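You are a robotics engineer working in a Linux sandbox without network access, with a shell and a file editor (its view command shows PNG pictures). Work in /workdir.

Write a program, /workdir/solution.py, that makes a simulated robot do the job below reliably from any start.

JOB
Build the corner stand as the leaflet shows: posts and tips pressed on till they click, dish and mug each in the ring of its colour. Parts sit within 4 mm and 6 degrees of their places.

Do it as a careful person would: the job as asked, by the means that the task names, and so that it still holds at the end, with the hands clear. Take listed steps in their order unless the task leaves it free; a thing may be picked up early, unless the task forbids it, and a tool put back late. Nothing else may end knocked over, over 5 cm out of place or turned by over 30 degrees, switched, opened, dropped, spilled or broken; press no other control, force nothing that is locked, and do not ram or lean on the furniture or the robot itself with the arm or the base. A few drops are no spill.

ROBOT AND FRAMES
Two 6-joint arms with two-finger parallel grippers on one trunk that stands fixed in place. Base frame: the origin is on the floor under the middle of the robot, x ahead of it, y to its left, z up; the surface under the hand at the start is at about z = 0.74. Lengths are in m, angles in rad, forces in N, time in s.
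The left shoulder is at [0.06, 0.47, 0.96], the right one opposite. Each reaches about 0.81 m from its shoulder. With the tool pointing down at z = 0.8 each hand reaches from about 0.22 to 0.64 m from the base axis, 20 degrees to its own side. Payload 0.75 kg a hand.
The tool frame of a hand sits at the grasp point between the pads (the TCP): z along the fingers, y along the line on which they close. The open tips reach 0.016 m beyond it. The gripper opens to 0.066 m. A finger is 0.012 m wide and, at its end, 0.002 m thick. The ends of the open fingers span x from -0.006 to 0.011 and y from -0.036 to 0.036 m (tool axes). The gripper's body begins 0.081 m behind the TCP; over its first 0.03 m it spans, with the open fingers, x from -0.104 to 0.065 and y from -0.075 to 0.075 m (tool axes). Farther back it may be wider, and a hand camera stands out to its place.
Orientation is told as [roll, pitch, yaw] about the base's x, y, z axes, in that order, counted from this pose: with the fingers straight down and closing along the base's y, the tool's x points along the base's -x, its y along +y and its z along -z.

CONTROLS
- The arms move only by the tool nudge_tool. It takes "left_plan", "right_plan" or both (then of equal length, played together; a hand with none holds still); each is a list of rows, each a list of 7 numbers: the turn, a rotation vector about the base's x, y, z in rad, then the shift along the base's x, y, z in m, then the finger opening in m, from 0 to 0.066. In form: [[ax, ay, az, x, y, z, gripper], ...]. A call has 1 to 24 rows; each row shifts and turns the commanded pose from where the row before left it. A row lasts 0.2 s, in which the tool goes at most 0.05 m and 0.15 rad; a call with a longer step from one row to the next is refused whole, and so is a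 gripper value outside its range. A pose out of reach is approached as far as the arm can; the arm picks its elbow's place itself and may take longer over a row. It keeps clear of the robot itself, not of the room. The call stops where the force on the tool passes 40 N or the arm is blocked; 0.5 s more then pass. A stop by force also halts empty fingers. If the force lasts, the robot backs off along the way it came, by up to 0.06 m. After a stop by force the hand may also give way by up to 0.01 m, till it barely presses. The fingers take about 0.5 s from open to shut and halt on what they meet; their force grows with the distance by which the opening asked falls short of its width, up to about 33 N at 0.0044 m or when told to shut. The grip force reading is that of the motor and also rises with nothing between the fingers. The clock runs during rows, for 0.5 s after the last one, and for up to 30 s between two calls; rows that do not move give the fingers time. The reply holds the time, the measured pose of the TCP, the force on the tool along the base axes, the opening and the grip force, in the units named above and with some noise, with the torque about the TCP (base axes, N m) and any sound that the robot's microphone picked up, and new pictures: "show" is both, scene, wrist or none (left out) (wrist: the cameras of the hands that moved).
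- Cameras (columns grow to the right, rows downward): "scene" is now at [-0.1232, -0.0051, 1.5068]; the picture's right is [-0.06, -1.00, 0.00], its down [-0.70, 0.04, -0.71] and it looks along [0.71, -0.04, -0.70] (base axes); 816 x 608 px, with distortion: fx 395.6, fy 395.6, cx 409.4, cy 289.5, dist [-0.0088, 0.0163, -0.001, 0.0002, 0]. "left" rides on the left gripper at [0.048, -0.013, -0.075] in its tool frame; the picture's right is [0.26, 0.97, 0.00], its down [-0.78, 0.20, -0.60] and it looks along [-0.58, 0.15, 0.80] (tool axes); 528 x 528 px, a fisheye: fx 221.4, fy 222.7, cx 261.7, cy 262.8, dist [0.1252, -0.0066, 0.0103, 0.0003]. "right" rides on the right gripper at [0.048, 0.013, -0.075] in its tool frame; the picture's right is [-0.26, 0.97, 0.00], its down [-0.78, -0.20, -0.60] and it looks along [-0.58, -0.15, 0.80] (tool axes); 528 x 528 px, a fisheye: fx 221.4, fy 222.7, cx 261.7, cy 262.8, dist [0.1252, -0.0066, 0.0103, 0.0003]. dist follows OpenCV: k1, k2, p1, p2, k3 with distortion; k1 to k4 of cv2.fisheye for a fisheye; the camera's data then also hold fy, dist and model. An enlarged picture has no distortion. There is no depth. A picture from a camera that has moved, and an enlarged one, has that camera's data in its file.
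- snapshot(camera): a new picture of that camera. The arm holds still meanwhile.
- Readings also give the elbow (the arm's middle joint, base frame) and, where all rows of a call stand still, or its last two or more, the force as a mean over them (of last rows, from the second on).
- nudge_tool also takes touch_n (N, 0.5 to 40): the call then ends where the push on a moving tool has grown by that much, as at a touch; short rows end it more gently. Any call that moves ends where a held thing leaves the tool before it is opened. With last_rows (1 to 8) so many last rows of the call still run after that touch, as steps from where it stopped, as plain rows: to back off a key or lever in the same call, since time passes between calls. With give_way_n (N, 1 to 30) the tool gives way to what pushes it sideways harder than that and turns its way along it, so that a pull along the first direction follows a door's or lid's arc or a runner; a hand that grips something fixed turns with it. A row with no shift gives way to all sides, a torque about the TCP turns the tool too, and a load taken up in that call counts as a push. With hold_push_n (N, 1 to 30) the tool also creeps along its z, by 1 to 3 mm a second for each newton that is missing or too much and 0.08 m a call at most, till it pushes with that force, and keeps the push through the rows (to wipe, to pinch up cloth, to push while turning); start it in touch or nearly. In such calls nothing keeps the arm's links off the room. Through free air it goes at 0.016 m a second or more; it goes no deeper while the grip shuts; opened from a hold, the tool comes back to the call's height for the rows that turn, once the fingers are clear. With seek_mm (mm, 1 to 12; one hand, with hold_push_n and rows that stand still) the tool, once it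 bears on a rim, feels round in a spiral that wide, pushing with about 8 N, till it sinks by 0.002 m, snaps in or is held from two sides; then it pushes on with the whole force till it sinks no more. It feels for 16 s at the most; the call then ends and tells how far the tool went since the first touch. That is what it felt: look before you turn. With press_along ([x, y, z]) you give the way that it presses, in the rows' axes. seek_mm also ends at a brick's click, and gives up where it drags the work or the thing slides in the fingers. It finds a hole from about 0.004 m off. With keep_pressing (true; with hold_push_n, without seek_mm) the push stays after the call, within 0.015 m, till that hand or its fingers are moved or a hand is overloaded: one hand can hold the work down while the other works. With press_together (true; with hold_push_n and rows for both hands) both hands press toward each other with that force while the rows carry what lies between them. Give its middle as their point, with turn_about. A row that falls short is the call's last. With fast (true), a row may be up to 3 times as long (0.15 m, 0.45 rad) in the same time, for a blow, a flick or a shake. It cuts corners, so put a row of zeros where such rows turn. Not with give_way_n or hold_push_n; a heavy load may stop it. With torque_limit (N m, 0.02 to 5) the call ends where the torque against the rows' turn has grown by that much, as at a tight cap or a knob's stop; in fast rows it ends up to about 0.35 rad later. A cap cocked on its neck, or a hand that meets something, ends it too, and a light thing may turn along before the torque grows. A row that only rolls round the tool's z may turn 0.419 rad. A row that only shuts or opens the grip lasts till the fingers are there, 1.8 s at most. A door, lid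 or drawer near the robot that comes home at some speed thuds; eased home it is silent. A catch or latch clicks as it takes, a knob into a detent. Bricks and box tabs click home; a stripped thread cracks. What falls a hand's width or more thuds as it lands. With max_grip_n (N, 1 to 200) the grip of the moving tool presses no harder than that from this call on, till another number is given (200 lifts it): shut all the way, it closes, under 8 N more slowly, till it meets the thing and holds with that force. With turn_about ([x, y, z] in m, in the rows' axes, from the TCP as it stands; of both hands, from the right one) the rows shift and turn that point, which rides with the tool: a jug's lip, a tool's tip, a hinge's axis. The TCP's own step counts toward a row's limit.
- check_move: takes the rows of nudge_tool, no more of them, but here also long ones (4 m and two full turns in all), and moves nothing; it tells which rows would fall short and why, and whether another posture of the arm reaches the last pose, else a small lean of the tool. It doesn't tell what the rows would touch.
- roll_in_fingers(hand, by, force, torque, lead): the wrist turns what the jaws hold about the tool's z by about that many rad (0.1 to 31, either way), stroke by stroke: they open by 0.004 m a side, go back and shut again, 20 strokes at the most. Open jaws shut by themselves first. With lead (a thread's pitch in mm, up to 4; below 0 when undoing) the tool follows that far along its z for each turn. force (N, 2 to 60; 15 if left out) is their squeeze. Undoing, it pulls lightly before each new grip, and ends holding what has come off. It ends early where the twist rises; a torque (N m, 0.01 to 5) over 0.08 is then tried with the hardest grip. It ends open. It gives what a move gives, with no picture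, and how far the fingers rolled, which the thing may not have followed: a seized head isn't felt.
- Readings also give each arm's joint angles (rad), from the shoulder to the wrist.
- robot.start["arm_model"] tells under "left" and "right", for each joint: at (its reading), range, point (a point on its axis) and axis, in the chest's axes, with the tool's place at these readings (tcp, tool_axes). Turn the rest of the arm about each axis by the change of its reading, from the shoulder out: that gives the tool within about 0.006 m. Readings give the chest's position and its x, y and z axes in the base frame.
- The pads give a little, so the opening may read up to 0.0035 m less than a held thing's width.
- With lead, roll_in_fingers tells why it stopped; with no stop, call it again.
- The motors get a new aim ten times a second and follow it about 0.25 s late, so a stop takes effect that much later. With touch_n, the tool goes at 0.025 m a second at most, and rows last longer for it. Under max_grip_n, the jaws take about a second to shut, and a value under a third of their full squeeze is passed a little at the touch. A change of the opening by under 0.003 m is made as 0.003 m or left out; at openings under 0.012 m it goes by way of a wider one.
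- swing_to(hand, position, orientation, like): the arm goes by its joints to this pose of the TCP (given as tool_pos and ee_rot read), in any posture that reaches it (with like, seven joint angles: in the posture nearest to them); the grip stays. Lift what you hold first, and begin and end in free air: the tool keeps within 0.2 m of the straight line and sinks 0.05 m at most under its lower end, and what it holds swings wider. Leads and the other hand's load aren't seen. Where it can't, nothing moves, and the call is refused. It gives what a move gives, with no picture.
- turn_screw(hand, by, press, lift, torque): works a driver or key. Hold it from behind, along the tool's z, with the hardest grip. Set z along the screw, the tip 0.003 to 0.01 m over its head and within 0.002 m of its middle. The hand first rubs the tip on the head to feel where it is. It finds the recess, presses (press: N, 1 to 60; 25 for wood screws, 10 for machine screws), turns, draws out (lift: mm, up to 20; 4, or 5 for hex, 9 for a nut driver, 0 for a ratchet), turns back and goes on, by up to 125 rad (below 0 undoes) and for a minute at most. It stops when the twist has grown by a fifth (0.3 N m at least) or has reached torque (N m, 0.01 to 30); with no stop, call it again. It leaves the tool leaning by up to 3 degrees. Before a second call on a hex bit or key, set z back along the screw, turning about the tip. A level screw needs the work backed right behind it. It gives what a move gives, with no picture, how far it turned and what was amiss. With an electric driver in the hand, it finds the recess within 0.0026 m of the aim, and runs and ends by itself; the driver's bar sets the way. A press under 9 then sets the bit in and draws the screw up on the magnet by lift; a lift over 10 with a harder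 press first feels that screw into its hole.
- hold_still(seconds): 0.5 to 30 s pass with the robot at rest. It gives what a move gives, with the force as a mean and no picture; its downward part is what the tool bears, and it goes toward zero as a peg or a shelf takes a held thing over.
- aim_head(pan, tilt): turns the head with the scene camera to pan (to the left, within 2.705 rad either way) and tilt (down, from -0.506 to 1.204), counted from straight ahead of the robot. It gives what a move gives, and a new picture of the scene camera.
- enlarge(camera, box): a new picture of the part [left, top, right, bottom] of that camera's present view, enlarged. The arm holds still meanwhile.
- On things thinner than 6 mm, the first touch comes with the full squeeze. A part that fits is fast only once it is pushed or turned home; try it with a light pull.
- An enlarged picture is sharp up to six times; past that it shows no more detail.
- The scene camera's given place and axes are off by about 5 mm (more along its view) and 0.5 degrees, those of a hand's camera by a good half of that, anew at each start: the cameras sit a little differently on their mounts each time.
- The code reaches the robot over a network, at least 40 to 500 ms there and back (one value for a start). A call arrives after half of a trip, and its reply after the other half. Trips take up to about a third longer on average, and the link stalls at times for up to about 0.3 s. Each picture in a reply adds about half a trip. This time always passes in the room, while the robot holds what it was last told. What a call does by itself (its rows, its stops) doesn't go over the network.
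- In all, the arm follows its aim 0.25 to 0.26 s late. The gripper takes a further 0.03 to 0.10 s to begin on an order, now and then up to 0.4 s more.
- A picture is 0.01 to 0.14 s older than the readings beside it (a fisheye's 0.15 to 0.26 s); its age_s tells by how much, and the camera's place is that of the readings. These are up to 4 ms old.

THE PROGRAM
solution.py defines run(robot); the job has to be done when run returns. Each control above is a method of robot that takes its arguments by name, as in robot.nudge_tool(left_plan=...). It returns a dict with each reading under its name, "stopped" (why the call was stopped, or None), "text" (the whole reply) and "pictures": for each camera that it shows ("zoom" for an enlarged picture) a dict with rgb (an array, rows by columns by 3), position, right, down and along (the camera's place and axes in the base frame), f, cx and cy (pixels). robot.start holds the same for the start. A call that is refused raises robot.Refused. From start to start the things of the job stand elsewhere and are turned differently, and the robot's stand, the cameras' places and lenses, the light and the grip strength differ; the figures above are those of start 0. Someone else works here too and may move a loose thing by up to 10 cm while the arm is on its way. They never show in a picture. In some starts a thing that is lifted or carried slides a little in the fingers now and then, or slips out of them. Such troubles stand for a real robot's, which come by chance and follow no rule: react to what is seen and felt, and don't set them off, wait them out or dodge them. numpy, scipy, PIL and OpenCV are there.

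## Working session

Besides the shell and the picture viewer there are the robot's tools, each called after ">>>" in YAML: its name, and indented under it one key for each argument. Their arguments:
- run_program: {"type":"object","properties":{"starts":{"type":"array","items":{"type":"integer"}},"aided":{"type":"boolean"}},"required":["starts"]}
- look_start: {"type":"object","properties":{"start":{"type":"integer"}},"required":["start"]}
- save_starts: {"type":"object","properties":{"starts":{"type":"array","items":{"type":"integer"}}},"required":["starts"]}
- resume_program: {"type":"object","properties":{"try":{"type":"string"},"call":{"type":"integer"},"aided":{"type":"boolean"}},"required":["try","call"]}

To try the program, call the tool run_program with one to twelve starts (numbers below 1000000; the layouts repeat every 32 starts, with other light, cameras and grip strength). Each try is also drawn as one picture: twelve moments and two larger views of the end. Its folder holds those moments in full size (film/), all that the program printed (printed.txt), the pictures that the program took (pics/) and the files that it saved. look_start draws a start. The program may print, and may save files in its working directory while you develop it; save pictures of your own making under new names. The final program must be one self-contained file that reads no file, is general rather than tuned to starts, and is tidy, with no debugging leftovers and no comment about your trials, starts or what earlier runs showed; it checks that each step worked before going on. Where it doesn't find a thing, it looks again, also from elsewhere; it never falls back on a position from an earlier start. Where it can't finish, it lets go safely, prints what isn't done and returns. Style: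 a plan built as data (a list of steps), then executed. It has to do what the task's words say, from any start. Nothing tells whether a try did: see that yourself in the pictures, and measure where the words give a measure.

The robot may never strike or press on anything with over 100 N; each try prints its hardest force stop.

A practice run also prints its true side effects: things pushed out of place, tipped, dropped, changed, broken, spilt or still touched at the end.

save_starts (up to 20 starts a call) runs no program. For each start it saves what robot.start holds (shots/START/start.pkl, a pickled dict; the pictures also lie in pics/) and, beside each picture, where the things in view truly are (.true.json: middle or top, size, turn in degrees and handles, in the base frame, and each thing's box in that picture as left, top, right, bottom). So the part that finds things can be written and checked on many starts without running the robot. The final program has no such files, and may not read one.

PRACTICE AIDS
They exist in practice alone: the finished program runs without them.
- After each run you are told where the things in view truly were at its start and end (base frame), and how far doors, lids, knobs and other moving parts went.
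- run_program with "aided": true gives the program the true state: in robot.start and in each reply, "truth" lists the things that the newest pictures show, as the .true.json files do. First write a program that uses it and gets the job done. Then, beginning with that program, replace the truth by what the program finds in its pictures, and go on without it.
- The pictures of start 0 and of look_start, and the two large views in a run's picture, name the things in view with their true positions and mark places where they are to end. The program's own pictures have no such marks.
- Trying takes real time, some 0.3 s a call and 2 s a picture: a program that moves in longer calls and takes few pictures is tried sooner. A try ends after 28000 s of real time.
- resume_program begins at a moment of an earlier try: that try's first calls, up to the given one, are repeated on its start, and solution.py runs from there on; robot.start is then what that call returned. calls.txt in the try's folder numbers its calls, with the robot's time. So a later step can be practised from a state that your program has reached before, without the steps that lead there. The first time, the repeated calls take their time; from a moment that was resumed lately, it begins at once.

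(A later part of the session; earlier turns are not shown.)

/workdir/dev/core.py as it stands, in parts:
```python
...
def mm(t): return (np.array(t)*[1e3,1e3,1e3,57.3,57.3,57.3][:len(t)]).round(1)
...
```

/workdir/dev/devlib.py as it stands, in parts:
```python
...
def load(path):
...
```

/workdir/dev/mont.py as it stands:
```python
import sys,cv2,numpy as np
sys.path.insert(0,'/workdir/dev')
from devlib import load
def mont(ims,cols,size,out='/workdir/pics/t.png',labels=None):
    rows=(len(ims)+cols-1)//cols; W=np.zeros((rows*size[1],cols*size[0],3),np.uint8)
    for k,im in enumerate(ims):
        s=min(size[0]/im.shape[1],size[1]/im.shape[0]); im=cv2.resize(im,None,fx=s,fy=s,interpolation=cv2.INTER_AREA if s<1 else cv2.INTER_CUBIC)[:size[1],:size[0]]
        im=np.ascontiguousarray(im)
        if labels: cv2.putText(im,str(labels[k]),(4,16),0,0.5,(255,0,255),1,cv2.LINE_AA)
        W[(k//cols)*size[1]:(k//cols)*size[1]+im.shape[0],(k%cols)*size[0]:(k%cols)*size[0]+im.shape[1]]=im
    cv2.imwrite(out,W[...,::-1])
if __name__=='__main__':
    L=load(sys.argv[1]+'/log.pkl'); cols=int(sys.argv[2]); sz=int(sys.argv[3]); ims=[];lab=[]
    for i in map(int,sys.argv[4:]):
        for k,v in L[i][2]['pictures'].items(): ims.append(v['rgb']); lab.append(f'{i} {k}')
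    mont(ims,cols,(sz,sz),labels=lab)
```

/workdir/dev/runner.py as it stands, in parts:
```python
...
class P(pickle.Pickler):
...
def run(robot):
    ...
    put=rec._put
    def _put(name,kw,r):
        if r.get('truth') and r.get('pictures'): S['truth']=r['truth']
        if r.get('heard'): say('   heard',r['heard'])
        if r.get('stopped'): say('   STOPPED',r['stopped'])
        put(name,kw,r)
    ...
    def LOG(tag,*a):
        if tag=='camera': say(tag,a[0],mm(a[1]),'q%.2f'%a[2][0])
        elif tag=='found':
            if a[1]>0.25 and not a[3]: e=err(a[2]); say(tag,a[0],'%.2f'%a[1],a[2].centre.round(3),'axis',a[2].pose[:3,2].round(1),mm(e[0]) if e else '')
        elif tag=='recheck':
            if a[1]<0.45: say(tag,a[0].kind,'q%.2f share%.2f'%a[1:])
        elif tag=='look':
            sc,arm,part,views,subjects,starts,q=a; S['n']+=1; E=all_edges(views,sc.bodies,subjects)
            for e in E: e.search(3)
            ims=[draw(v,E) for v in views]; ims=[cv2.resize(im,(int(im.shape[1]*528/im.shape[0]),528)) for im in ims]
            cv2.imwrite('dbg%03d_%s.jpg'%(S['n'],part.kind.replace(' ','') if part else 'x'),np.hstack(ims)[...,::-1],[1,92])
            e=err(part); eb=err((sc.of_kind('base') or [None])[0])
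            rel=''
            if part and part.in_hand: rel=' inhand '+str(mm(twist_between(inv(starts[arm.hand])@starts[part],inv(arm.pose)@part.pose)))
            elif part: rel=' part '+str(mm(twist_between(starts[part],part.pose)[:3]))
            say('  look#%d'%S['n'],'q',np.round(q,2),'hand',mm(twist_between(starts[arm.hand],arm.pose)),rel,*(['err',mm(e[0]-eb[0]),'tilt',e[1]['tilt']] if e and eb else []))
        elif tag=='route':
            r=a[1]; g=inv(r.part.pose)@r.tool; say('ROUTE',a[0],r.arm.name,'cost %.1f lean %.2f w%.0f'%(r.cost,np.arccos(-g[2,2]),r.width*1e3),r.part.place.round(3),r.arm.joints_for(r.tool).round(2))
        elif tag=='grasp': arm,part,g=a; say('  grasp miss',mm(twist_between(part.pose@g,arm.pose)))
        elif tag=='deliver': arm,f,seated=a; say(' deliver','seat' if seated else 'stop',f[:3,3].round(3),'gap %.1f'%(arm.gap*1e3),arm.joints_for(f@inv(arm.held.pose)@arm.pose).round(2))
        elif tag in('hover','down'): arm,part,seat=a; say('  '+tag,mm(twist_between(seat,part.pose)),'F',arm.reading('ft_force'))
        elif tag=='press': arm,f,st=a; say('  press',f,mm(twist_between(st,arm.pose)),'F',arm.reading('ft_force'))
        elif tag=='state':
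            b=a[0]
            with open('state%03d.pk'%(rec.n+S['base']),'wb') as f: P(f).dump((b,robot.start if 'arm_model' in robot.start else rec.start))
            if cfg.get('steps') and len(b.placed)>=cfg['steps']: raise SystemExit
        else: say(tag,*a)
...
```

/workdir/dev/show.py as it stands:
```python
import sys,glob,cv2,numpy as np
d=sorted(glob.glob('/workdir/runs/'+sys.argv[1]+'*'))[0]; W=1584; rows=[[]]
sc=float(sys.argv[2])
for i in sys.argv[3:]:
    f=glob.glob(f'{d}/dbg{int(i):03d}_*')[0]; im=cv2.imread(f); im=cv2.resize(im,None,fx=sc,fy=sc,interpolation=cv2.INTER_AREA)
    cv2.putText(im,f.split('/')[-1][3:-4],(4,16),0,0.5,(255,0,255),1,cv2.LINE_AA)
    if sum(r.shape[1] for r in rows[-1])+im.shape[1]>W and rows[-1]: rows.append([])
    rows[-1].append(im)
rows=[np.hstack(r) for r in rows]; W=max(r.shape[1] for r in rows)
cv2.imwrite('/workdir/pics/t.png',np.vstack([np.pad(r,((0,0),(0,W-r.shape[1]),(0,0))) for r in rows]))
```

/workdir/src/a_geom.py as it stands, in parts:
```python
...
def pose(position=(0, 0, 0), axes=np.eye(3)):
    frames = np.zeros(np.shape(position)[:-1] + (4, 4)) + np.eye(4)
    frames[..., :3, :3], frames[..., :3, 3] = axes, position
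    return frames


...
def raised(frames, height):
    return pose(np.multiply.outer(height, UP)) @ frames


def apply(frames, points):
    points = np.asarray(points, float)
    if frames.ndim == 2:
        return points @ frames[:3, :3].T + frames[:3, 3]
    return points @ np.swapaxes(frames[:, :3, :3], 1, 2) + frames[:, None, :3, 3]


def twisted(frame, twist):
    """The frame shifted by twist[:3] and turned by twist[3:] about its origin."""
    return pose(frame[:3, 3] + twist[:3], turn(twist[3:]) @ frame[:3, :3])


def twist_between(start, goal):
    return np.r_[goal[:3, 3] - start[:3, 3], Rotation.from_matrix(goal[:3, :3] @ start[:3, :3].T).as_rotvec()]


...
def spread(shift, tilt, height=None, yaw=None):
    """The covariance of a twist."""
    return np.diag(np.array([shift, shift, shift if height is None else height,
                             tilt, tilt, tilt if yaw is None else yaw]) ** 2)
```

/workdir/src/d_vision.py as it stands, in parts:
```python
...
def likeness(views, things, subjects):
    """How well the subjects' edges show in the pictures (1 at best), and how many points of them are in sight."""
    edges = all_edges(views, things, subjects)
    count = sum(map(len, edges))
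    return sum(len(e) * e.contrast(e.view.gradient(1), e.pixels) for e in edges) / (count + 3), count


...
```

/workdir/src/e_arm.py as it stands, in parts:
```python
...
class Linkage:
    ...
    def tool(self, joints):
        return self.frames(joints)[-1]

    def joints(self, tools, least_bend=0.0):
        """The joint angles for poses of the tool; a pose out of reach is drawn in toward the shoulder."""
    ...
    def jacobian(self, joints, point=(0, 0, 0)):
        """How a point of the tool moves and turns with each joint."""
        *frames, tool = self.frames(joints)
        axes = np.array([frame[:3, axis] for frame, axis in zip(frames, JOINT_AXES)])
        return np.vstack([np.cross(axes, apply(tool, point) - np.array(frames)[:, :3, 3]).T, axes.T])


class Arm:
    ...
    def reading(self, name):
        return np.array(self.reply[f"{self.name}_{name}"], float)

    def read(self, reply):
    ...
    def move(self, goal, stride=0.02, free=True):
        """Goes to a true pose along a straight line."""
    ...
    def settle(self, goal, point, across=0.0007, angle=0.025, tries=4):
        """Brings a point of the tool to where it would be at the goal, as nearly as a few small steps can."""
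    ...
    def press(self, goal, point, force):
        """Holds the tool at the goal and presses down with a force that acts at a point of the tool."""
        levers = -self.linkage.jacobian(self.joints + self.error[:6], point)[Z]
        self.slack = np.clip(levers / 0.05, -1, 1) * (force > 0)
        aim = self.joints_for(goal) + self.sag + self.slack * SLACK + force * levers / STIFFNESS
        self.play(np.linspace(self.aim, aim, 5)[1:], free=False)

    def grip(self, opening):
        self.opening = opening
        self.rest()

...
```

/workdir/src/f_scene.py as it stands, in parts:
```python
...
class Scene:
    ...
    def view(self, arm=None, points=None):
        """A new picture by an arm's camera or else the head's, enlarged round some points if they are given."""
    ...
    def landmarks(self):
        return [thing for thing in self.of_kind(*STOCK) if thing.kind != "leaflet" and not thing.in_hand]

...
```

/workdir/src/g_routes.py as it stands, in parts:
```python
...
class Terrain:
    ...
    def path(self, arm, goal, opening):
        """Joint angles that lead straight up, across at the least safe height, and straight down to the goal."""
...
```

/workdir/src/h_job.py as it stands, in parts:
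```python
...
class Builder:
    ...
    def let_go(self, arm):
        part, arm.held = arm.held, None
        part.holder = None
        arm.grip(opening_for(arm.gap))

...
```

```bash
cd /workdir; echo '{"resume":["015",231]}' > dev/cfg.json; ls runs/015_start0/state*
```

```text
runs/015_start0/state030.pk
runs/015_start0/state070.pk
runs/015_start0/state110.pk
runs/015_start0/state151.pk
runs/015_start0/state192.pk
runs/015_start0/state231.pk
```

>>> resume_program:
  try: "015_start0"
  call: 231
  aided: true

```text
start 0: the program ran to its end; ended at 353 s after 0 calls; force stops 0; side effects: none; picture: runs/016_start0/film.png
truly, at the start (base frame, m): marble stand base middle [0.444, -0.011, 0.756], turned -78.0 degrees; soap shelf middle [0.342, 0.22, 0.759], turned -90.0 degrees; mug shelf middle [0.512, 0.22, 0.758], turned -90.0 degrees; round soap dish middle [0.545, -0.211, 0.757], turned -87.0 degrees; tooth mug middle [0.668, -0.289, 0.777], turned -143.0 degrees; bamboo post middle [0.462, -0.203, 0.792], turned -87.0 degrees; bamboo post middle [0.465, -0.258, 0.792], turned -87.0 degrees; bamboo post middle [0.467, -0.313, 0.792], turned -87.0 degrees; bamboo post middle [0.397, -0.206, 0.792], turned -87.0 degrees; bamboo post middle [0.4, -0.261, 0.792], turned -87.0 degrees; bamboo post middle [0.403, -0.316, 0.792], turned -87.0 degrees; post tip middle [0.283, -0.27, 0.756], turned -163.0 degrees; post tip middle [0.359, -0.204, 0.756], turned 147.0 degrees; post tip middle [0.364, -0.324, 0.756], turned 146.0 degrees; black shelf tray middle [0.427, 0.22, 0.745], turned -90.0 degrees; black post tray middle [0.43, -0.26, 0.747], turned -87.0 degrees
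truly, at the end (base frame, m): marble stand base middle [0.443, -0.011, 0.756], turned -78.0 degrees; soap shelf middle [0.444, -0.011, 0.86], turned -78.0 degrees; mug shelf middle [0.512, 0.22, 0.758], turned -90.0 degrees; round soap dish middle [0.449, -0.003, 0.871], turned -85.0 degrees; tooth mug middle [0.668, -0.289, 0.777], turned -143.0 degrees; bamboo post middle [0.486, 0.055, 0.807], turned 27.0 degrees; bamboo post middle [0.509, -0.052, 0.807], turned -130.0 degrees; bamboo post middle [0.38, 0.032, 0.807], turned -21.0 degrees; bamboo post middle [0.397, -0.207, 0.792], turned -87.0 degrees; bamboo post middle [0.399, -0.262, 0.792], turned -87.0 degrees; bamboo post middle [0.402, -0.316, 0.792], turned -87.0 degrees; post tip middle [0.283, -0.271, 0.756], turned -164.0 degrees; post tip middle [0.358, -0.205, 0.756], turned 147.0 degrees; post tip middle [0.364, -0.324, 0.756], turned 146.0 degrees; corner stand leaflet middle [0.745, 0.005, 0.873], turned -85.0 degrees; black post tray middle [0.429, -0.26, 0.747], turned -87.0 degrees
CRASH    if 'arm_model' in robot.start: core.run(rec)
                                   ~~~~~~~~^^^^^
  File "src/h_job.py", line 261, in run
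  File "src/h_job.py", line 47, in __init__
    for rd in range(rounds):
                     ^^^^^^^
  File "src/e_arm.py", line 74, in __init__
KeyError: 'left'
```

```bash
cd /workdir; python3 - <<'EOF'
p='dev/runner.py'; s=open(p).read()
s=s.replace("if 'arm_model' in robot.start: core.run(rec)","if robot.start.get('time')==0: core.run(rec)").replace("robot.start if 'arm_model' in robot.start else rec.start","rec.start")
open(p,'w').write(s)
EOF
```

```text
(no output)
```

>>> resume_program:
  try: "015_start0"
  call: 231
  aided: true

```text
start 0: the program ran to its end; ended at 353 s after 0 calls; force stops 0; side effects: none; picture: runs/017_start0/film.png
truly, at the start (base frame, m): marble stand base middle [0.444, -0.011, 0.756], turned -78.0 degrees; soap shelf middle [0.342, 0.22, 0.759], turned -90.0 degrees; mug shelf middle [0.512, 0.22, 0.758], turned -90.0 degrees; round soap dish middle [0.545, -0.211, 0.757], turned -87.0 degrees; tooth mug middle [0.668, -0.289, 0.777], turned -143.0 degrees; bamboo post middle [0.462, -0.203, 0.792], turned -87.0 degrees; bamboo post middle [0.465, -0.258, 0.792], turned -87.0 degrees; bamboo post middle [0.467, -0.313, 0.792], turned -87.0 degrees; bamboo post middle [0.397, -0.206, 0.792], turned -87.0 degrees; bamboo post middle [0.4, -0.261, 0.792], turned -87.0 degrees; bamboo post middle [0.403, -0.316, 0.792], turned -87.0 degrees; post tip middle [0.283, -0.27, 0.756], turned -163.0 degrees; post tip middle [0.359, -0.204, 0.756], turned 147.0 degrees; post tip middle [0.364, -0.324, 0.756], turned 146.0 degrees; black shelf tray middle [0.427, 0.22, 0.745], turned -90.0 degrees; black post tray middle [0.43, -0.26, 0.747], turned -87.0 degrees
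truly, at the end (base frame, m): marble stand base middle [0.443, -0.011, 0.756], turned -78.0 degrees; soap shelf middle [0.444, -0.011, 0.86], turned -78.0 degrees; mug shelf middle [0.512, 0.22, 0.758], turned -90.0 degrees; round soap dish middle [0.449, -0.003, 0.871], turned -85.0 degrees; tooth mug middle [0.668, -0.289, 0.777], turned -143.0 degrees; bamboo post middle [0.486, 0.055, 0.807], turned 27.0 degrees; bamboo post middle [0.509, -0.052, 0.807], turned -130.0 degrees; bamboo post middle [0.38, 0.032, 0.807], turned -21.0 degrees; bamboo post middle [0.397, -0.207, 0.792], turned -87.0 degrees; bamboo post middle [0.399, -0.262, 0.792], turned -87.0 degrees; bamboo post middle [0.402, -0.316, 0.792], turned -87.0 degrees; post tip middle [0.283, -0.271, 0.756], turned -164.0 degrees; post tip middle [0.358, -0.205, 0.756], turned 147.0 degrees; post tip middle [0.364, -0.324, 0.756], turned 146.0 degrees; corner stand leaflet middle [0.745, 0.005, 0.873], turned -85.0 degrees; black post tray middle [0.429, -0.26, 0.747], turned -87.0 degrees
CRASH  line 249, in build
  File "/workdir/dev/runner.py", line 48, in LOG
    with open('state%03d.pk'%(rec.n+S['base']),'wb') as f: P(f).dump((b,rec.start))
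                                                           ~~~~~~~~~^^^^^^^^^^^^^^^
AttributeError: Can't get local object 'run.<locals>.<lambda>'
```

```bash
cd /workdir; cut -c1-200 runs/017_start0/dev.log | grep -v "grasp miss"
```

```text
231    0 Traceback (most recent call last):
  File "/workdir/dev/runner.py", line 56, in run
    b,rec.start=u.load(); S['base']=cfg['resume'][1]; b.prepare=lambda:None; b.build(leaflet_plan())
                                                                             ~~~~~~~^^^^^^^^^^^^^^^^
  File "src/h_job.py", line 249, in build
  File "/workdir/dev/runner.py", line 48, in LOG
    with open('state%03d.pk'%(rec.n+S['base']),'wb') as f: P(f).dump((b,rec.start))
                                                           ~~~~~~~~~^^^^^^^^^^^^^^^
AttributeError: Can't get local object 'run.<locals>.<lambda>'

231    0 end
```

```bash
cd /workdir; sed -i 's/b.prepare=lambda:None;/core.Builder.prepare=lambda s:None;/' dev/runner.py
```

```text
(no output)
```

>>> resume_program:
  try: "015_start0"
  call: 231
  aided: true

```text
start 0: the program ran to its end; ended at 581 s after 170 calls; force stops 0; side effects: none; picture: runs/018_start0/film.png
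truly, at the start (base frame, m): marble stand base middle [0.444, -0.011, 0.756], turned -78.0 degrees; soap shelf middle [0.342, 0.22, 0.759], turned -90.0 degrees; mug shelf middle [0.512, 0.22, 0.758], turned -90.0 degrees; round soap dish middle [0.545, -0.211, 0.757], turned -87.0 degrees; tooth mug middle [0.668, -0.289, 0.777], turned -143.0 degrees; bamboo post middle [0.462, -0.203, 0.792], turned -87.0 degrees; bamboo post middle [0.465, -0.258, 0.792], turned -87.0 degrees; bamboo post middle [0.467, -0.313, 0.792], turned -87.0 degrees; bamboo post middle [0.397, -0.206, 0.792], turned -87.0 degrees; bamboo post middle [0.4, -0.261, 0.792], turned -87.0 degrees; bamboo post middle [0.403, -0.316, 0.792], turned -87.0 degrees; post tip middle [0.283, -0.27, 0.756], turned -163.0 degrees; post tip middle [0.359, -0.204, 0.756], turned 147.0 degrees; post tip middle [0.364, -0.324, 0.756], turned 146.0 degrees; black shelf tray middle [0.427, 0.22, 0.745], turned -90.0 degrees; black post tray middle [0.43, -0.26, 0.747], turned -87.0 degrees
truly, at the end (base frame, m): marble stand base middle [0.443, -0.011, 0.756], turned -78.0 degrees; soap shelf middle [0.443, -0.012, 0.86], turned -78.0 degrees; mug shelf middle [0.512, 0.22, 0.758], turned -90.0 degrees; round soap dish middle [0.448, -0.003, 0.871], turned -85.0 degrees; tooth mug middle [0.668, -0.289, 0.777], turned -143.0 degrees; bamboo post middle [0.486, 0.055, 0.807], turned 27.0 degrees; bamboo post middle [0.38, 0.032, 0.807], turned -21.0 degrees; bamboo post middle [0.486, 0.055, 0.909], turned 64.0 degrees; bamboo post middle [0.399, -0.262, 0.792], turned -87.0 degrees; bamboo post middle [0.509, -0.052, 0.911], turned -161.0 degrees; post tip middle [0.283, -0.271, 0.756], turned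 -164.0 degrees; post tip middle [0.358, -0.205, 0.756], turned 147.0 degrees; post tip middle [0.364, -0.324, 0.756], turned 146.0 degrees; black post tray middle [0.429, -0.26, 0.747], turned -87.0 degrees
post on the soap shelf: the right camera does not show the post where expected
post on the soap shelf: the post did not click
post on the soap shelf: the post did not click
```

```bash
cd /workdir; cut -c1-200 runs/018_start0/dev.log | grep -v "grasp miss"
```

```text
231    1 ROUTE post on the soap shelf right cost 1.2 lean 0.80 w18 [ 0.396 -0.216  0.745] [ 0.89 -0.5   1.02 -0.51  1.71  2.51]
235    8   look#1 q [0.76 0.62] hand [ 1.3 -0.3 -0.  -0.1  0.1  0.1]  part [ 0.2 -0.  -0. ] err [ 0.7 -0.7  0.3] tilt 0
238   12   look#2 q [0.76 0.76] hand [ 0.3 -0.1 -0.3 -0.1  0.1 -0.1]  part [ 0.1 -0.4  0. ] err [ 0.8 -1.   0.3] tilt 0
242   18  deliver seat [0.484 0.048 0.863] gap 16.4 [ 0.86 -0.64  0.86  0.17  0.59 -0.27]
246   31   look#3 q [0.88 0.76] hand [-0.6 -0.6  0.3 -0.1 -0.3  0.2]  inhand [ 1.4 -0.1  0.4  0.5  2.6  0.2] err [-2.   1.8  0.3] tilt 1
251   38   look#4 q [0.92 0.6 ] hand [-0.   0.2 -0.5  0.  -0.1 -0.2]  inhand [-0.3 -0.  -0.6  0.5 -1.3  0.2] err [-2.3  0.9  0.8] tilt 1
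256   46   look#5 q [0.92 0.7 ] hand [-0.1  0.1  0.2 -0.  -0.  -0. ]  inhand [ 0.   0.  -0.3 -0.3 -0.1 -0.2] err [-1.8  0.4  0.2] tilt 0
259   52   hover [-0.2 -0.4 16.3 -0.2  0.1 -0.1] F [-1.7 -2.9 -0.3]
261   57   down [-1.5 -0.6  0.2 -0.5 -0.1  0.4] F [0.5 0.3 7.3]
264   61   look#6 q [0.92 0.41] hand [ 0.  -0.4 -0.1 -0.1 -0.1  0. ]  inhand [-0.7  0.2  0.9 -0.3 -0.4  0.4] err [-1.6  0.2  0.9] tilt 0
264   61   down [-0.7 -0.1  0.2  0.   0.1  0.3] F [1.  0.7 6.1]
265   66   press 3 [-0.4 -0.8 -0.7 -0.1 -0.   0.2] F [2.6 3.1 7. ]
266   69    heard snap
266   69   press 6 [-1.  -1.5 -1.6 -0.6 -0.   0.4] F [5.6 5.8 8.6]
272   77   look#7 q [0.84 0.43] hand [-0.5  0.6 -0.6  0.  -0.2  0. ]  part [ 0.3 -0.  -1.7] err [-1.6  1.2  0. ] tilt 0
272   77   down [ 0.7  0.8 -1.7  0.5 -1.  -0.1] F [ 1.3  1.  -1.4]
272   78 ROUTE post on the soap shelf right cost 0.8 lean 0.50 w18 [ 0.402 -0.323  0.745] [ 0.19 -0.91  1.67  0.53  1.08 -2.24]
275   85   look#8 q [0.81 0.56] hand [ 0.7  2.4 -0.  -0.3  0.1 -0. ]  part [-0.3 -2.1 -0. ] err [ 0.9 -0.3  0.3] tilt 0
278   89   look#9 q [0.82 0.66] hand [ 0.4  0.2 -0.  -0.   0.1 -0. ]  part [-0.1  0.3  0. ] err [1.3 0.4 0.3] tilt 0
284   96  deliver seat [ 0.506 -0.062  0.863] gap 16.4 [ 0.75 -0.75  0.95 -0.02  0.89  0.  ]
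288  104   look#10 q [0.81 0.58] hand [ 0.1 -0.1 -0.4  0.1 -0.2  0. ]  inhand [-0.4 -0.3  1.6  0.5  1.3 -0.1] err [-0.9  1.9 -0.2] tilt 1
293  111   look#11 q [0.84 0.61] hand [-0.5 -0.2 -0.   0.  -0.1 -0. ]  inhand [-0.4 -0.2 -0.2  0.2 -1.7 -0.4] err [-1.4  0.6 -0.4] tilt 1
298  118   look#12 q [0.84 0.62] hand [-0.2 -0.   0.1  0.   0.1  0. ]  inhand [-0.1 -0.1 -0.1 -0.4 -0.1 -0.9] err [-1.1  0.9 -0.5] tilt 2
303  125   hover [-1.4  0.9 14.9 -0.5  0.9  0. ] F [-2.4 -1.7 -1.1]
305  130   down [-2.3 -1.6 -0.5 -0.7  1.1  0. ] F [-0.9 -1.2  2.6]
308  134   look#13 q [0.83 0.31] hand [ 0.1  0.   0.1 -0.  -0.1  0. ]  inhand [-8.7 -0.9  4.9  0.1 -7.1 -1.2] err [ 1.4  2.2 -1.1] tilt 1
308  134 PRINT post on the soap shelf: the right camera does not show the post where expected
314  149 recheck post q0.40 share0.14
314  149 recheck post q0.37 share0.99
314  149 recheck post q0.00 share0.00
314  149  deliver seat [ 0.508 -0.062  0.864] gap 16.4 [ 0.74 -0.74  0.92  0.    0.91 -0.  ]
318  160   look#14 q [0.83 0.5 ] hand [ 0.7 -0.9  0.   0.  -0.2  0. ]  inhand [-3.3 -0.2  5.4  0.2 -3.5  0.5] err [ 0.1  1.  -1.6] tilt 2
323  167   look#15 q [0.85 0.64] hand [-0.2 -0.2 -0.1  0.  -0.1  0. ]  inhand [-0.2  0.4 -1.1 -0.5 -1.1 -0.3] err [-1.4  0.1  0.1] tilt 1
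328  175   look#16 q [0.85 0.63] hand [-0.  -0.1  0.   0.   0.  -0. ]  inhand [-0.1 -0.2  0.   0.6 -0.2  0.9] err [-1.9  0.3  0.5] tilt 1
332  181   hover [-0.3 -0.6 16.7 -0.1  0.   0. ] F [-2.9 -2.8 -1. ]
334  185   down [ 0.  -0.7 -0.8 -0.1  0.4  0. ] F [-3.2 -2.6  2.3]
337  189   look#17 q [0.83 0.5 ] hand [-0.1 -0.1  0.2  0.  -0.  -0. ]  inhand [-0.6 -0.   0.6 -0.6 -0.2 -0.7] err [-1.2  0.6 -0.5] tilt 1
337  189   down [ 0.8 -0.1 -0.7  0.1  0.3  0.9] F [-3.8 -3.3  2.6]
338  194   press 3 [-0.1 -0.3 -0.1  0.   0.3  0.1] F [-2.  -2.8  4.5]
339  196   press 6 [-0.5 -0.2 -0.2 -0.4  0.2  0.2] F [ 3.   3.2 10.1]
340  198   press 9 [-1.6 -0.9 -0.1 -0.3  0.3  0.3] F [ 2.9  2.9 14.6]
341  200   press 12 [-2.2 -1.6 -0.9 -0.6  0.5  0.4] F [ 1.6  1.9 16.8]
342  203   press 15 [-3.7 -3.  -3.3 -1.1  0.9  0.3] F [ 0.   1.8 18.8]
343  205   press 18 [ -5.   -4.4 -10.5  -1.4   1.6   0.3] F [-1.3 -0.8 17.8]
345  208 PRINT post on the soap shelf: the post did not click
351  219 recheck post q0.41 share0.14
351  219 recheck post q0.35 share0.99
351  219 recheck post q0.29 share0.98
351  219 recheck post q0.00 share0.00
351  219 ROUTE post on the soap shelf right cost 0.2 lean 0.50 w18 [ 0.509 -0.062  0.864] [ 0.74 -0.73  0.91 -0.01  0.92 -0.  ]
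355  227   look#18 q [0.72 0.48] hand [ 1.2 -0.7  0.7 -0.  -0.3 -0. ]  part [-0.4  1.2 -0. ] err [-1.7  0.3  0.1] tilt 0
358  230   look#19 q [0.72 0.46] hand [ 0.8 -0.4 -0.1  0.   0.1 -0. ]  part [ 0.1  0.  -0. ] err [-1.5  0.2  0.1] tilt 0
365  239  deliver seat [ 0.509 -0.062  0.864] gap 16.4 [ 0.75 -0.74  0.91 -0.01  0.92 -0.01]
368  244   look#20 q [0.79 0.58] hand [ 0.9 -0.6 -0.2 -0.  -0.  -0. ]  inhand [-0.6  0.4  1.8 -0.3  0.5  0.3] err [ 1.1  0.8 -1.6] tilt 1
373  252   look#21 q [0.85 0.63] hand [-0.3 -0.3  0.1  0.1 -0.1  0.1]  inhand [-0.2 -0.3 -1.3  0.3 -1.7 -0.7] err [-1.8  0.6 -0.1] tilt 1
378  260   look#22 q [0.85 0.63] hand [-0.  -0.  -0.1 -0.   0.  -0. ]  inhand [-0.1 -0.1  0.   0.  -0.3 -0.4] err [-1.4  0.3  0.1] tilt 1
382  267   hover [-0.2  0.  15.7  0.2  0.1  0. ] F [-0.5 -0.7  0.1]
384  273   down [-2.  -0.9 -1.2  0.1  0.2  0. ] F [5.6 4.6 8.4]
387  277   look#23 q [0.83 0.51] hand [ 0.1 -0.2  0.1  0.1 -0.1 -0.1]  inhand [-2.2 -0.7  1.2  1.  -2.3  1. ] err [-1.3  0.8 -0.6] tilt 2
387  277   down [ 0.9  0.  -0.8  1.2 -2.  -1.4] F [5.  4.3 7.2]
388  281   press 3 [-0.8 -0.8  0.1 -0.2  0.2  0. ] F [1.7 1.2 6.8]
389  284   press 6 [-0.9 -0.7 -0.1 -0.3  0.1 -0. ] F [ 1.6  0.7 10.2]
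390  286   press 9 [-2.2 -1.7 -1.  -0.4  0.6 -0. ] F [ 3.1  3.5 14.3]
391  288   press 12 [-3.2 -2.8 -1.4 -0.7  0.6 -0. ] F [ 2.   2.  19.4]
392  290   press 15 [-4.5 -4.3 -3.2 -1.1  1.2 -0.2] F [-0.7 -1.9 18.1]
393  292   press 18 [-5.9 -5.3 -8.3 -1.5  1.7 -0.3] F [ 1.3  0.9 20.3]
395  296 PRINT post on the soap shelf: the post did not click
401  307 recheck post q0.36 share0.12
401  307 recheck post q0.37 share0.99
401  307 recheck post q0.44 share0.98
401  307 recheck post q0.00 share0.00
401  307 end
```

```bash
cd /workdir; python3 dev/show.py 018 0.8 12 13 17
```

```text
(no output)
```

View /workdir/pics/t.png

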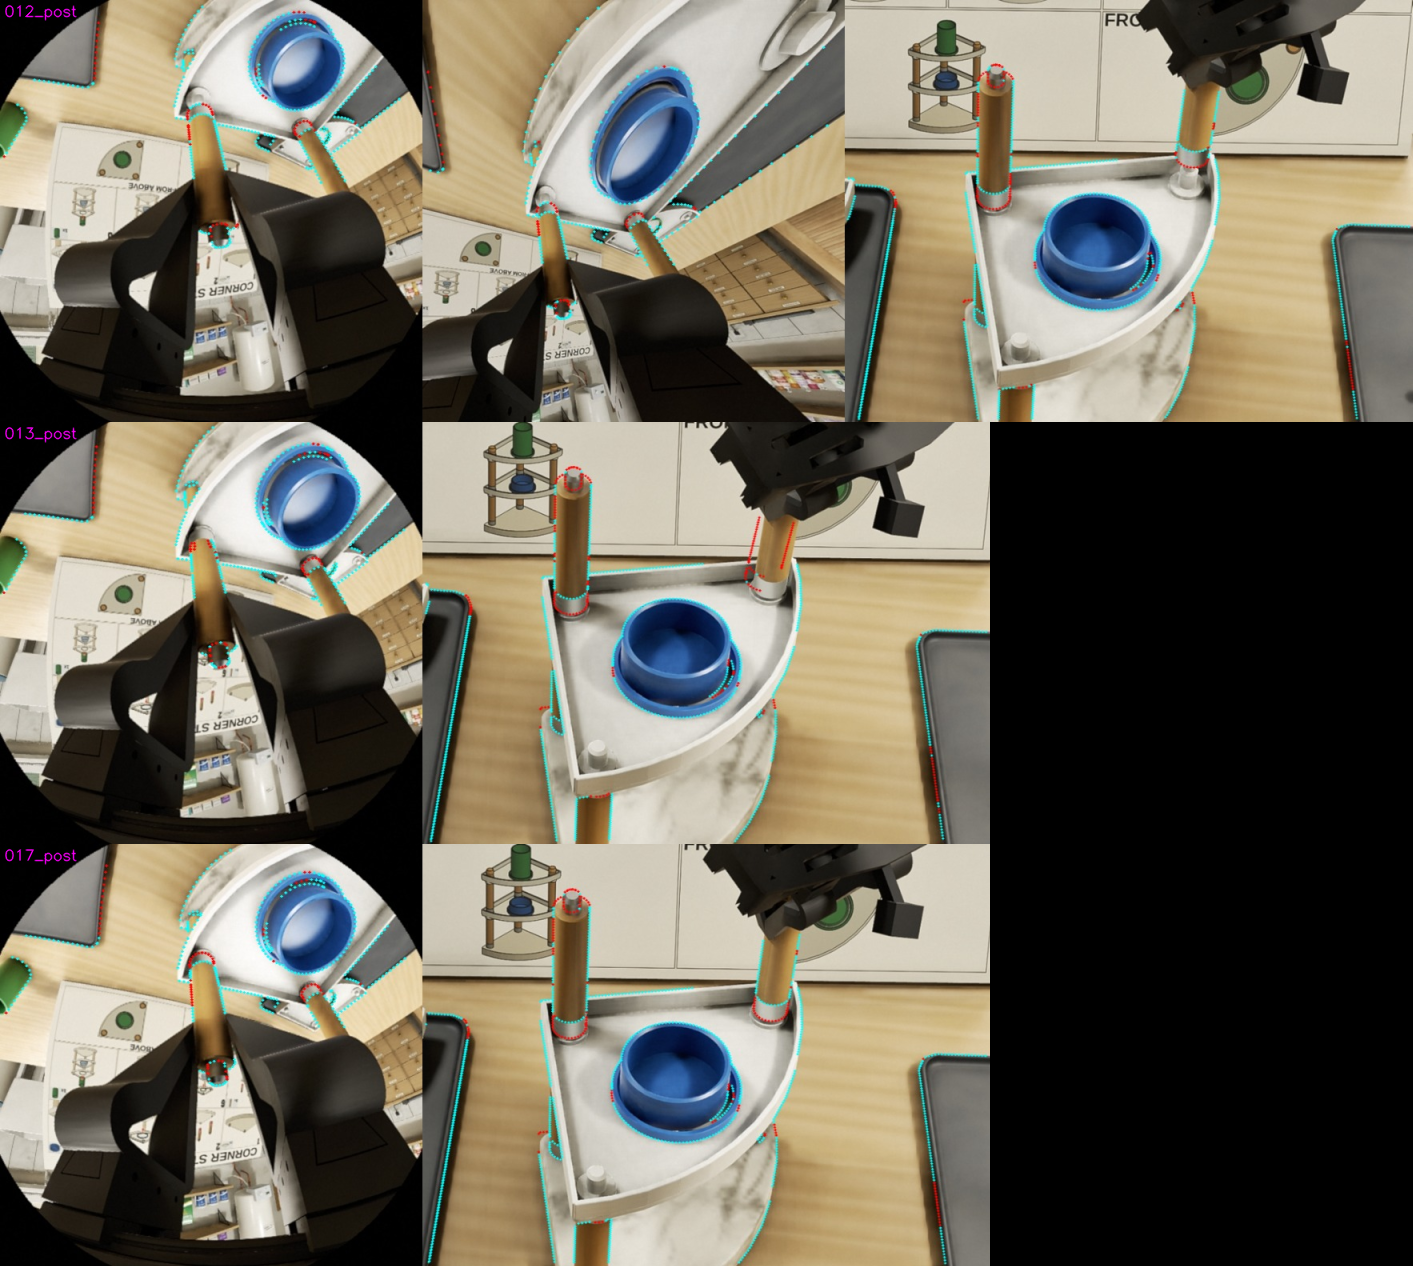

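```bash
cd /workdir; cat > dev/patch.py <<'EOF'
def peek(self, arm, tag):
    sc=self.scene; v=sc.view(arm); before=arm.pose; held=arm.held.pose if arm.held else None
    L=[t for t in sc.landmarks() if norm(t.centre-v.eye)<0.35+t.size and t is not self.cur]
    fit([v],sc.bodies,L,{arm.hand:spread(0.005,0.03)},(12,8,5,3))
    T=[t for t in self.robot._last.get('truth',[]) if t['name']=='bamboo post' and t['centre'][2]>0.88 and t['centre'][1]<0]
    LOG('   ',tag,'flex',mm(twist_between(before,arm.pose)),'q%.2f'%likeness([v],sc.bodies,L)[0],[(t['centre'],t['tilt']) for t in T])
    cv2.imwrite('peek_%s.jpg'%tag,np.hstack([v.rgb,cv2.resize(sc.view(None,self.cur.centre+0.06*CUBE).rgb,(708,528))])[...,::-1])
    arm.hand.pose=before
    if arm.held: arm.held.pose=held
def press_home(self, arm, point):
    start = arm.pose; part=self.cur=arm.held; seat=part.pose
    peek(self,arm,'s0')
    for force in (4,8,12):
        arm.press(raised(start, arm.pose[2, 3] - start[2, 3]), point, force); LOG("press", arm, force, start); peek(self,arm,'s%d'%force)
    arm.press(raised(start, arm.pose[2, 3] - start[2, 3]), point, 0); self.let_go(arm); part.pose=seat
    peek(self,arm,'free')
    corner=np.array([0.0075,0,0.0155]); top=apply(seat,(0,0,0.085))
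    goal=pose(top-apply(start,corner))@start
    arm.move(raised(goal,0.008)); arm.settle(raised(goal,0.003),corner); arm.grip(0); LOG('gap',arm.gap); peek(self,arm,'pin')
    arm.move(raised(goal,-0.001),free=False); start=arm.pose
    for force in range(4,37,4):
        arm.press(raised(start, arm.pose[2, 3] - start[2, 3]), corner, force); LOG("press", arm, force, start); peek(self,arm,'p%d'%force)
        if arm.clicked: break
    raise SystemExit
Builder.press_home=press_home
EOF
python3 - <<'EOF'
p='/workdir/dev/runner.py'; s=open(p).read()
s=s.replace("        put(name,kw,r)\n","        put(name,kw,r); rec._last=r\n")
s=s.replace("    try:\n        if robot.start","    if cfg.get('patch'): exec(open('/workdir/dev/patch.py').read(),core.__dict__)\n    try:\n        if robot.start")
open(p,'w').write(s)
EOF
echo '{"resume":["018",314],"patch":1}' > dev/cfg.json; sed -n '312,316p' runs/018_start0/calls.txt | cut -c1-100
```

```text
312 466.8 s enlarge
313 466.9 s enlarge
314 467.0 s enlarge
315 474.4 s nudge_tool
316 476.0 s nudge_tool
```

>>> resume_program:
  try: "018_start0"
  call: 314
  aided: true

```text
start 0: the program ran to its end; ended at 627 s after 142 calls; force stops 1, the hardest at 43 N; side effects: cc post is still touched; picture: runs/019_start0/film.png
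truly, at the start (base frame, m): marble stand base middle [0.444, -0.011, 0.756], turned -78.0 degrees; soap shelf middle [0.342, 0.22, 0.759], turned -90.0 degrees; mug shelf middle [0.512, 0.22, 0.758], turned -90.0 degrees; round soap dish middle [0.545, -0.211, 0.757], turned -87.0 degrees; tooth mug middle [0.668, -0.289, 0.777], turned -143.0 degrees; bamboo post middle [0.462, -0.203, 0.792], turned -87.0 degrees; bamboo post middle [0.465, -0.258, 0.792], turned -87.0 degrees; bamboo post middle [0.467, -0.313, 0.792], turned -87.0 degrees; bamboo post middle [0.397, -0.206, 0.792], turned -87.0 degrees; bamboo post middle [0.4, -0.261, 0.792], turned -87.0 degrees; bamboo post middle [0.403, -0.316, 0.792], turned -87.0 degrees; post tip middle [0.283, -0.27, 0.756], turned -163.0 degrees; post tip middle [0.359, -0.204, 0.756], turned 147.0 degrees; post tip middle [0.364, -0.324, 0.756], turned 146.0 degrees; black shelf tray middle [0.427, 0.22, 0.745], turned -90.0 degrees; black post tray middle [0.43, -0.26, 0.747], turned -87.0 degrees
truly, at the end (base frame, m): marble stand base middle [0.443, -0.011, 0.756], turned -78.0 degrees; soap shelf middle [0.444, -0.012, 0.86], turned -78.0 degrees; mug shelf middle [0.512, 0.22, 0.758], turned -90.0 degrees; round soap dish middle [0.449, -0.003, 0.871], turned -85.0 degrees; tooth mug middle [0.668, -0.289, 0.777], turned -143.0 degrees; bamboo post middle [0.486, 0.055, 0.807], turned 27.0 degrees; bamboo post middle [0.38, 0.032, 0.807], turned -21.0 degrees; bamboo post middle [0.487, 0.054, 0.909], turned 65.0 degrees; bamboo post middle [0.399, -0.262, 0.792], turned -87.0 degrees; bamboo post middle [0.293, -0.537, 1.025], turned 103.0 degrees; post tip middle [0.282, -0.271, 0.756], turned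 -164.0 degrees; post tip middle [0.358, -0.205, 0.756], turned 147.0 degrees; post tip middle [0.363, -0.325, 0.756], turned 146.0 degrees; black post tray middle [0.429, -0.26, 0.747], turned -87.0 degrees
[ WARN:0@152.939] global loadsave.cpp:1063 imwrite_ Unsupported depth image for selected encoder is fallbacked to CV_8U.
post on the soap shelf: the right arm stopped: stopped in row 4 (right hand): the force on the tool passed its limit at 43 N (the readings are from after the stop); the commanded pose is now the measured one
post on the soap shelf: the right camera does not show the post where expected
post on the soap shelf: the right camera does not show the post where expected
```

```bash
cd /workdir; cut -c1-200 runs/019_start0/dev.log | tail -n +6
```

```text
333   39   down [-0.5 -0.9 -1.1 -0.3 -0.  -0.1] F [3.2 4.7 6.2]
336   44   look#4 q [0.84 0.48] hand [0.  0.  0.2 0.1 0.  0. ]  inhand [-1.2 -0.5  0.6  1.3 -1.2  1.5] err [-1.4  0.5 -0.7] tilt 0
336   44   down [ 1.  -0.2 -0.9 -0.  -1.4 -1.9] F [2.4 3.3 7. ]
337   47     s0 flex [-0. -0.  0.  0.  0.  0.] q0.84 [([0.509, -0.053, 0.911], 1)]
339   52   press 4 [ 0.  -0.1 -0.1  0.   0.1  0.1] F [ 3.9  3.  11.9]
340   53     s4 flex [-0.1 -0.1  0.  -0.  -0.1 -0. ] q0.84 [([0.509, -0.053, 0.91], 1)]
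342   57   press 8 [-0.9 -0.5  0.1 -0.2  0.3  0.2] F [ 2.2  1.9 14.3]
343   58     s8 flex [ 0.1 -0.1 -0.3 -0.  -0.  -0.1] q0.84 [([0.508, -0.054, 0.91], 1)]
345   62   press 12 [-2.5 -2.2 -1.2 -0.7  0.9  0.1] F [-2.7 -1.4 15.9]
346   63     s12 flex [ 0.7  0.7  0.5  0.3 -0.4 -0. ] q0.85 [([0.506, -0.055, 0.91], 5)]
350   70     free flex [-0.9 -0.7  0.2  0.2 -0.3 -0. ] q0.83 [([0.511, -0.05, 0.911], 1)]
354   75 gap 0.0086
355   76     pin flex [-0.9 -0.8 -0.   0.1 -0.3 -0. ] q0.84 [([0.51, -0.051, 0.911], 0)]
358   82   press 4 [-0.8 -0.8 -0.  -0.1  0.1 -0. ] F [3.8 3.  9.4]
359   83     p4 flex [-1.2 -1.2  0.1  0.1 -0.3  0. ] q0.84 [([0.509, -0.052, 0.91], 1)]
361   87   press 8 [-2.  -1.9 -0.3 -0.3  0.4  0.1] F [ 1.   0.5 10.5]
362   88     p8 flex [-0.9 -1.   0.3  0.1 -0.3 -0.1] q0.84 [([0.509, -0.052, 0.91], 2)]
364   92   press 12 [-4.2 -3.9 -0.8 -0.8  0.9  0. ] F [-1.2 -1.  13. ]
365   93     p12 flex [-1.4 -1.3  0.1  0.1 -0.3 -0. ] q0.84 [([0.508, -0.053, 0.91], 4)]
367   98   press 16 [-5.1 -5.  -3.6 -1.4  1.4  0. ] F [-2.3 -2.4 17. ]
368   99     p16 flex [-1.3 -1.1 -0.   0.3 -0.4 -0.1] q0.85 [([0.507, -0.054, 0.91], 6)]
370  104   press 20 [-4.4 -5.5 -4.9 -1.   1.5 -0.1] F [-2.3 -1.3 23.1]
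371  105     p20 flex [-1.6 -0.9  0.2  0.1 -0.3 -0.1] q0.84 [([0.507, -0.054, 0.91], 6)]
373  109   press 24 [-5.  -6.1 -5.1 -1.2  1.5 -0.1] F [ 3.1  2.5 32.4]
374  110     p24 flex [-1.5 -1.1  0.1  0.1 -0.4 -0.1] q0.84 [([0.507, -0.055, 0.91], 6)]
376  115   press 28 [-6.1 -7.7 -5.5 -1.5  1.7 -0.4] F [-2.  -2.1 35.6]
377  116     p28 flex [-1.5 -0.8  0.3  0.3 -0.4  0. ] q0.84 [([0.506, -0.056, 0.91], 7)]
379  121    STOPPED stopped in row 4 (right hand): the force on the tool passed its limit at 43 N (the readings are from after the stop); the commanded pose is now the measured one
379  121 PRINT post on the soap shelf: the right arm stopped: stopped in row 4 (right hand): the force on the tool passed its limit at 43 N (the readings are from after the stop); the commanded pose i
386  135 recheck post q0.36 share0.99
386  135 recheck post q0.00 share0.00
386  135 ROUTE post on the soap shelf right cost 0.2 lean 0.50 w18 [ 0.503 -0.059  0.863] [ 0.77 -0.76  0.96 -0.08  0.88  0.1 ]
390  143   look#5 q [0.75 0.54] hand [-0.3 -0.6 -0.4  0.1 -0.1 -0.1]  part [10.7  2.2 -0. ] err [ 2.   2.2 -0.7] tilt 0
393  147   look#6 q [0.72 0.47] hand [ 0.3 -0.3  0.2  0.2 -0.   0.1]  part [-3.6 -1.5 -0.1] err [-1.2  0.7 -0.8] tilt 0
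399  152   grasp miss [ 0.6 -0.6  1.   0.  -0.1 -0.2]
401  156  deliver seat [ 0.509 -0.06   0.864] gap 16.4 [ 0.75 -0.73  0.9  -0.01  0.92 -0.01]
404  162   look#7 q [0.8  0.59] hand [ 0.2 -0.5 -0.   0.  -0.1 -0.1]  inhand [ 0.7  0.7  0.5 -0.9  1.7 -0. ] err [-0.2  0.8 -2. ] tilt 1
409  169   look#8 q [0.84 0.62] hand [-0.4  0.2 -0.  -0.  -0.  -0. ]  inhand [-0.1 -0.2 -1.3  0.6 -1.4  0.2] err [-1.1 -0.1 -0.1] tilt 1
414  176   look#9 q [0.84 0.62] hand [ 0. -0.  0. -0. -0. -0.]  inhand [-0.  -0.1  0.  -0.1 -0.1 -0.4] err [-1.6  0.2  0. ] tilt 1
415  180   hover [ 0.4 -0.1 17.1 -0.4  0.  -0.1] F [-3.8 -4.8 -1.5]
417  184   down [-0.2 -0.7 -0.8 -0.3 -0.1 -0.2] F [1.4 1.7 5.3]
420  189   look#10 q [0.83 0.35] hand [ 0.1 -0.   0.1 -0.1 -0.1  0. ]  inhand [-7.4 -0.7  3.8  0.2 -6.9 -0.2] err [ 1.2  1.9 -0.7] tilt 1
420  189 PRINT post on the soap shelf: the right camera does not show the post where expected
426  204 recheck post q0.20 share0.13
426  204 recheck post q0.37 share0.99
426  204 recheck post q0.00 share0.00
426  204  deliver seat [ 0.509 -0.063  0.864] gap 16.4 [ 0.74 -0.74  0.92 -0.02  0.91 -0.01]
430  216   look#11 q [0.86 0.58] hand [ 1.  -0.8  0.3 -0.2 -0.1 -0. ]  inhand [-1.6 -0.1  1.3 -0.5 -1.  -0.5] err [ 0.1  1.2 -0.1] tilt 1
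435  223   look#12 q [0.84 0.61] hand [-0.4 -1.   0.1  0.1 -0.1 -0. ]  inhand [-0.1 -0.5 -0.6  0.7 -1.  -0.5] err [-1.3  0.8  0.1] tilt 1
440  231   look#13 q [0.84 0.39] hand [ 0.  -0.2  0.1  0.  -0.1 -0. ]  inhand [-7.7  0.1  2.5 -0.4 -7.9 -0.3] err [0.1 1.2 1.1] tilt 1
445  239   hover [-0.8 -0.9 13.9  3.8 -4.   0.1] F [-3.  -3.7 -1.5]
447  244   down [ 3.8  3.2 11.6  4.6 -5.2  0.2] F [-0.8 -0.7  6.3]
450  249   look#14 q [0.83 0.29] hand [-0.  -0.1  0.1  0.  -0.  -0. ]  inhand [-0.2 -0.7  0.5  0.6  0.3  0.3] err [1.2 2.3 0.6] tilt 5
450  249 PRINT post on the soap shelf: the right camera does not show the post where expected
456  264 recheck post q0.40 share0.14
456  264 recheck post q0.36 share0.99
456  264 recheck post q0.00 share0.00
456  264 end
```

```bash
cd /workdir; cat > dev/t13.py <<'EOF'
import sys; sys.path.insert(0,'/workdir/dev')
from core import *
u=pickle.Unpickler(open('runs/018_start0/state314.pk','rb')); u.persistent_load=lambda p:None; b,start=u.load(); arm=b.arms[1]
L=load('runs/019_start0/log.pkl'); cmd=arm.linkage.tool(arm.aim); K=arm.linkage; D=[]
for n,(name,kw,r) in enumerate(L):
    if name!='nudge_tool' or 'right_plan' not in kw: continue
    for row in kw['right_plan']: cmd=twisted(cmd,np.roll(row[:6],3))
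    arm.read(r); aim=K.joints(cmd); J=K.jacobian(arm.joints); tau=-J.T@np.r_[arm.reading('ft_force'),arm.reading('torque')]
    if 331<=314+n<=377: print(314+n,'lag',((aim-arm.joints)*1e3).round(1),'tau',tau.round(2),'F',arm.reading('ft_force')); D.append((aim-arm.joints,tau))
    if 314+n>376: break
lag,tau=map(np.array,zip(*D))
for j in range(6): print(j,np.polyfit(lag[:,j],tau[:,j],1),np.corrcoef(lag[:,j],tau[:,j])[0,1])
print(-J[2])
EOF
python3 dev/t13.py
```

```text
331 lag [ -0.9   4.3 -13.9  -4.7  13.4  -5.9] tau [ 0.    0.15 -0.45 -0.01 -0.45  0.02] F [-2.2 -2.1  0.1]
332 lag [-0.1  6.2 -8.  -5.9 11.2 -1.1] tau [-0.28  0.87  0.89 -0.1   0.42  0.01] F [1.1 1.6 1.4]
333 lag [-0.5  5.3 -4.3 -0.8 17.9 -2. ] tau [-0.76  3.98  3.51 -0.16  1.51 -0.01] F [3.2 4.7 6.2]
334 lag [-0.5  5.3 -4.3 -0.8 17.9 -2. ] tau [-0.48  4.43  3.48 -0.1   1.28 -0.  ] F [2.4 3.3 7. ]
339 lag [ 1.8 11.2  4.6 -6.2 20.2  2.2] tau [ 0.28  7.29  5.32  0.09  1.63 -0.01] F [ 3.9  3.  11.9]
342 lag [ 0.8 20.7 12.9 -4.1 21.2  2.4] tau [ 0.08  8.82  5.9   0.09  1.55 -0.01] F [ 2.2  1.9 14.3]
345 lag [ 1.6 28.4 20.9 -5.1 14.9  2.4] tau [-0.51  9.75  5.35 -0.17  0.68 -0.  ] F [-2.7 -1.4 15.9]
348 lag [  1.2 -10.4  -1.1  -6.7  -0.4   3.3] tau [ 0.09 -0.58 -0.71 -0.03 -0.42 -0.02] F [-1.2 -1.3 -0.8]
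349 lag [  0.9 -10.5  -6.5  -5.3  10.2   2.3] tau [0.21 0.63 1.13 0.07 0.71 0.03] F [3.2 2.4 1. ]
352 lag [  3.8 -30.2 -17.   -7.8  15.    4.2] tau [ 0.33 -0.85 -0.38  0.09  0.1  -0.  ] F [ 0.7 -0.1 -1.6]
353 lag [  4.2 -31.4 -13.5  -6.6   6.9   7.5] tau [-0.21 -0.99  0.15 -0.09  0.6   0.01] F [ 2.9  3.1 -1.4]
354 lag [  4.2 -28.7 -16.5  -6.5   9.2   7.5] tau [-0.03 -0.56 -0.3  -0.   -0.06 -0.01] F [ 0.2  0.3 -0.8]
357 lag [  4.8 -20.7 -10.7  -3.9  13.    8.3] tau [0.4  1.19 2.09 0.25 1.42 0.04] F [5.8 4.5 2.2]
358 lag [ 2.7  4.4 -5.  -4.4 22.7  4.1] tau [ 0.23  5.66  4.39  0.09  1.56 -0.  ] F [3.8 3.  9.4]
361 lag [ 2.8 15.3 -0.3 -4.4 24.3  5.5] tau [0.2  6.52 4.26 0.14 1.11 0.01] F [ 1.   0.5 10.5]
364 lag [ 2.7 28.2  1.7 -3.7 21.1  4.4] tau [-0.09  7.96  4.6  -0.02  0.71  0.02] F [-1.2 -1.  13. ]
367 lag [ 2.5 31.9 13.5 -1.5 15.2  4.7] tau [ 0.13 10.38  5.73  0.05  0.63 -0.02] F [-2.3 -2.4 17. ]
370 lag [ 5.7 43.  20.5 -6.4 22.1  6.1] tau [-0.38 14.03  8.1  -0.06  1.18  0.02] F [-2.3 -1.3 23.1]
373 lag [ 5.2 54.6 26.8 -6.8 25.9  5.8] tau [ 0.16 19.43 12.61  0.05  2.87 -0.03] F [ 3.1  2.5 32.4]
376 lag [ 4.5 66.4 29.3 -1.  27.4 -2. ] tau [ 0.11 21.56 12.65  0.01  1.99 -0.04] F [-2.  -2.1 35.6]
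0 [56.492  -0.1599] 0.36710476012202536
1 [228.2157   3.7784] 0.9438293072634188
2 [246.9608   3.5576] 0.9110321988495301
3 [-6.2742 -0.0193] -0.12836775477633794
4 [90.8941 -0.547 ] 0.7693994470125373
5 [ 0.7288 -0.0023] 0.13946329048319203
[-0.      0.6015  0.3674  0.0022  0.0673 -0.    ]
```

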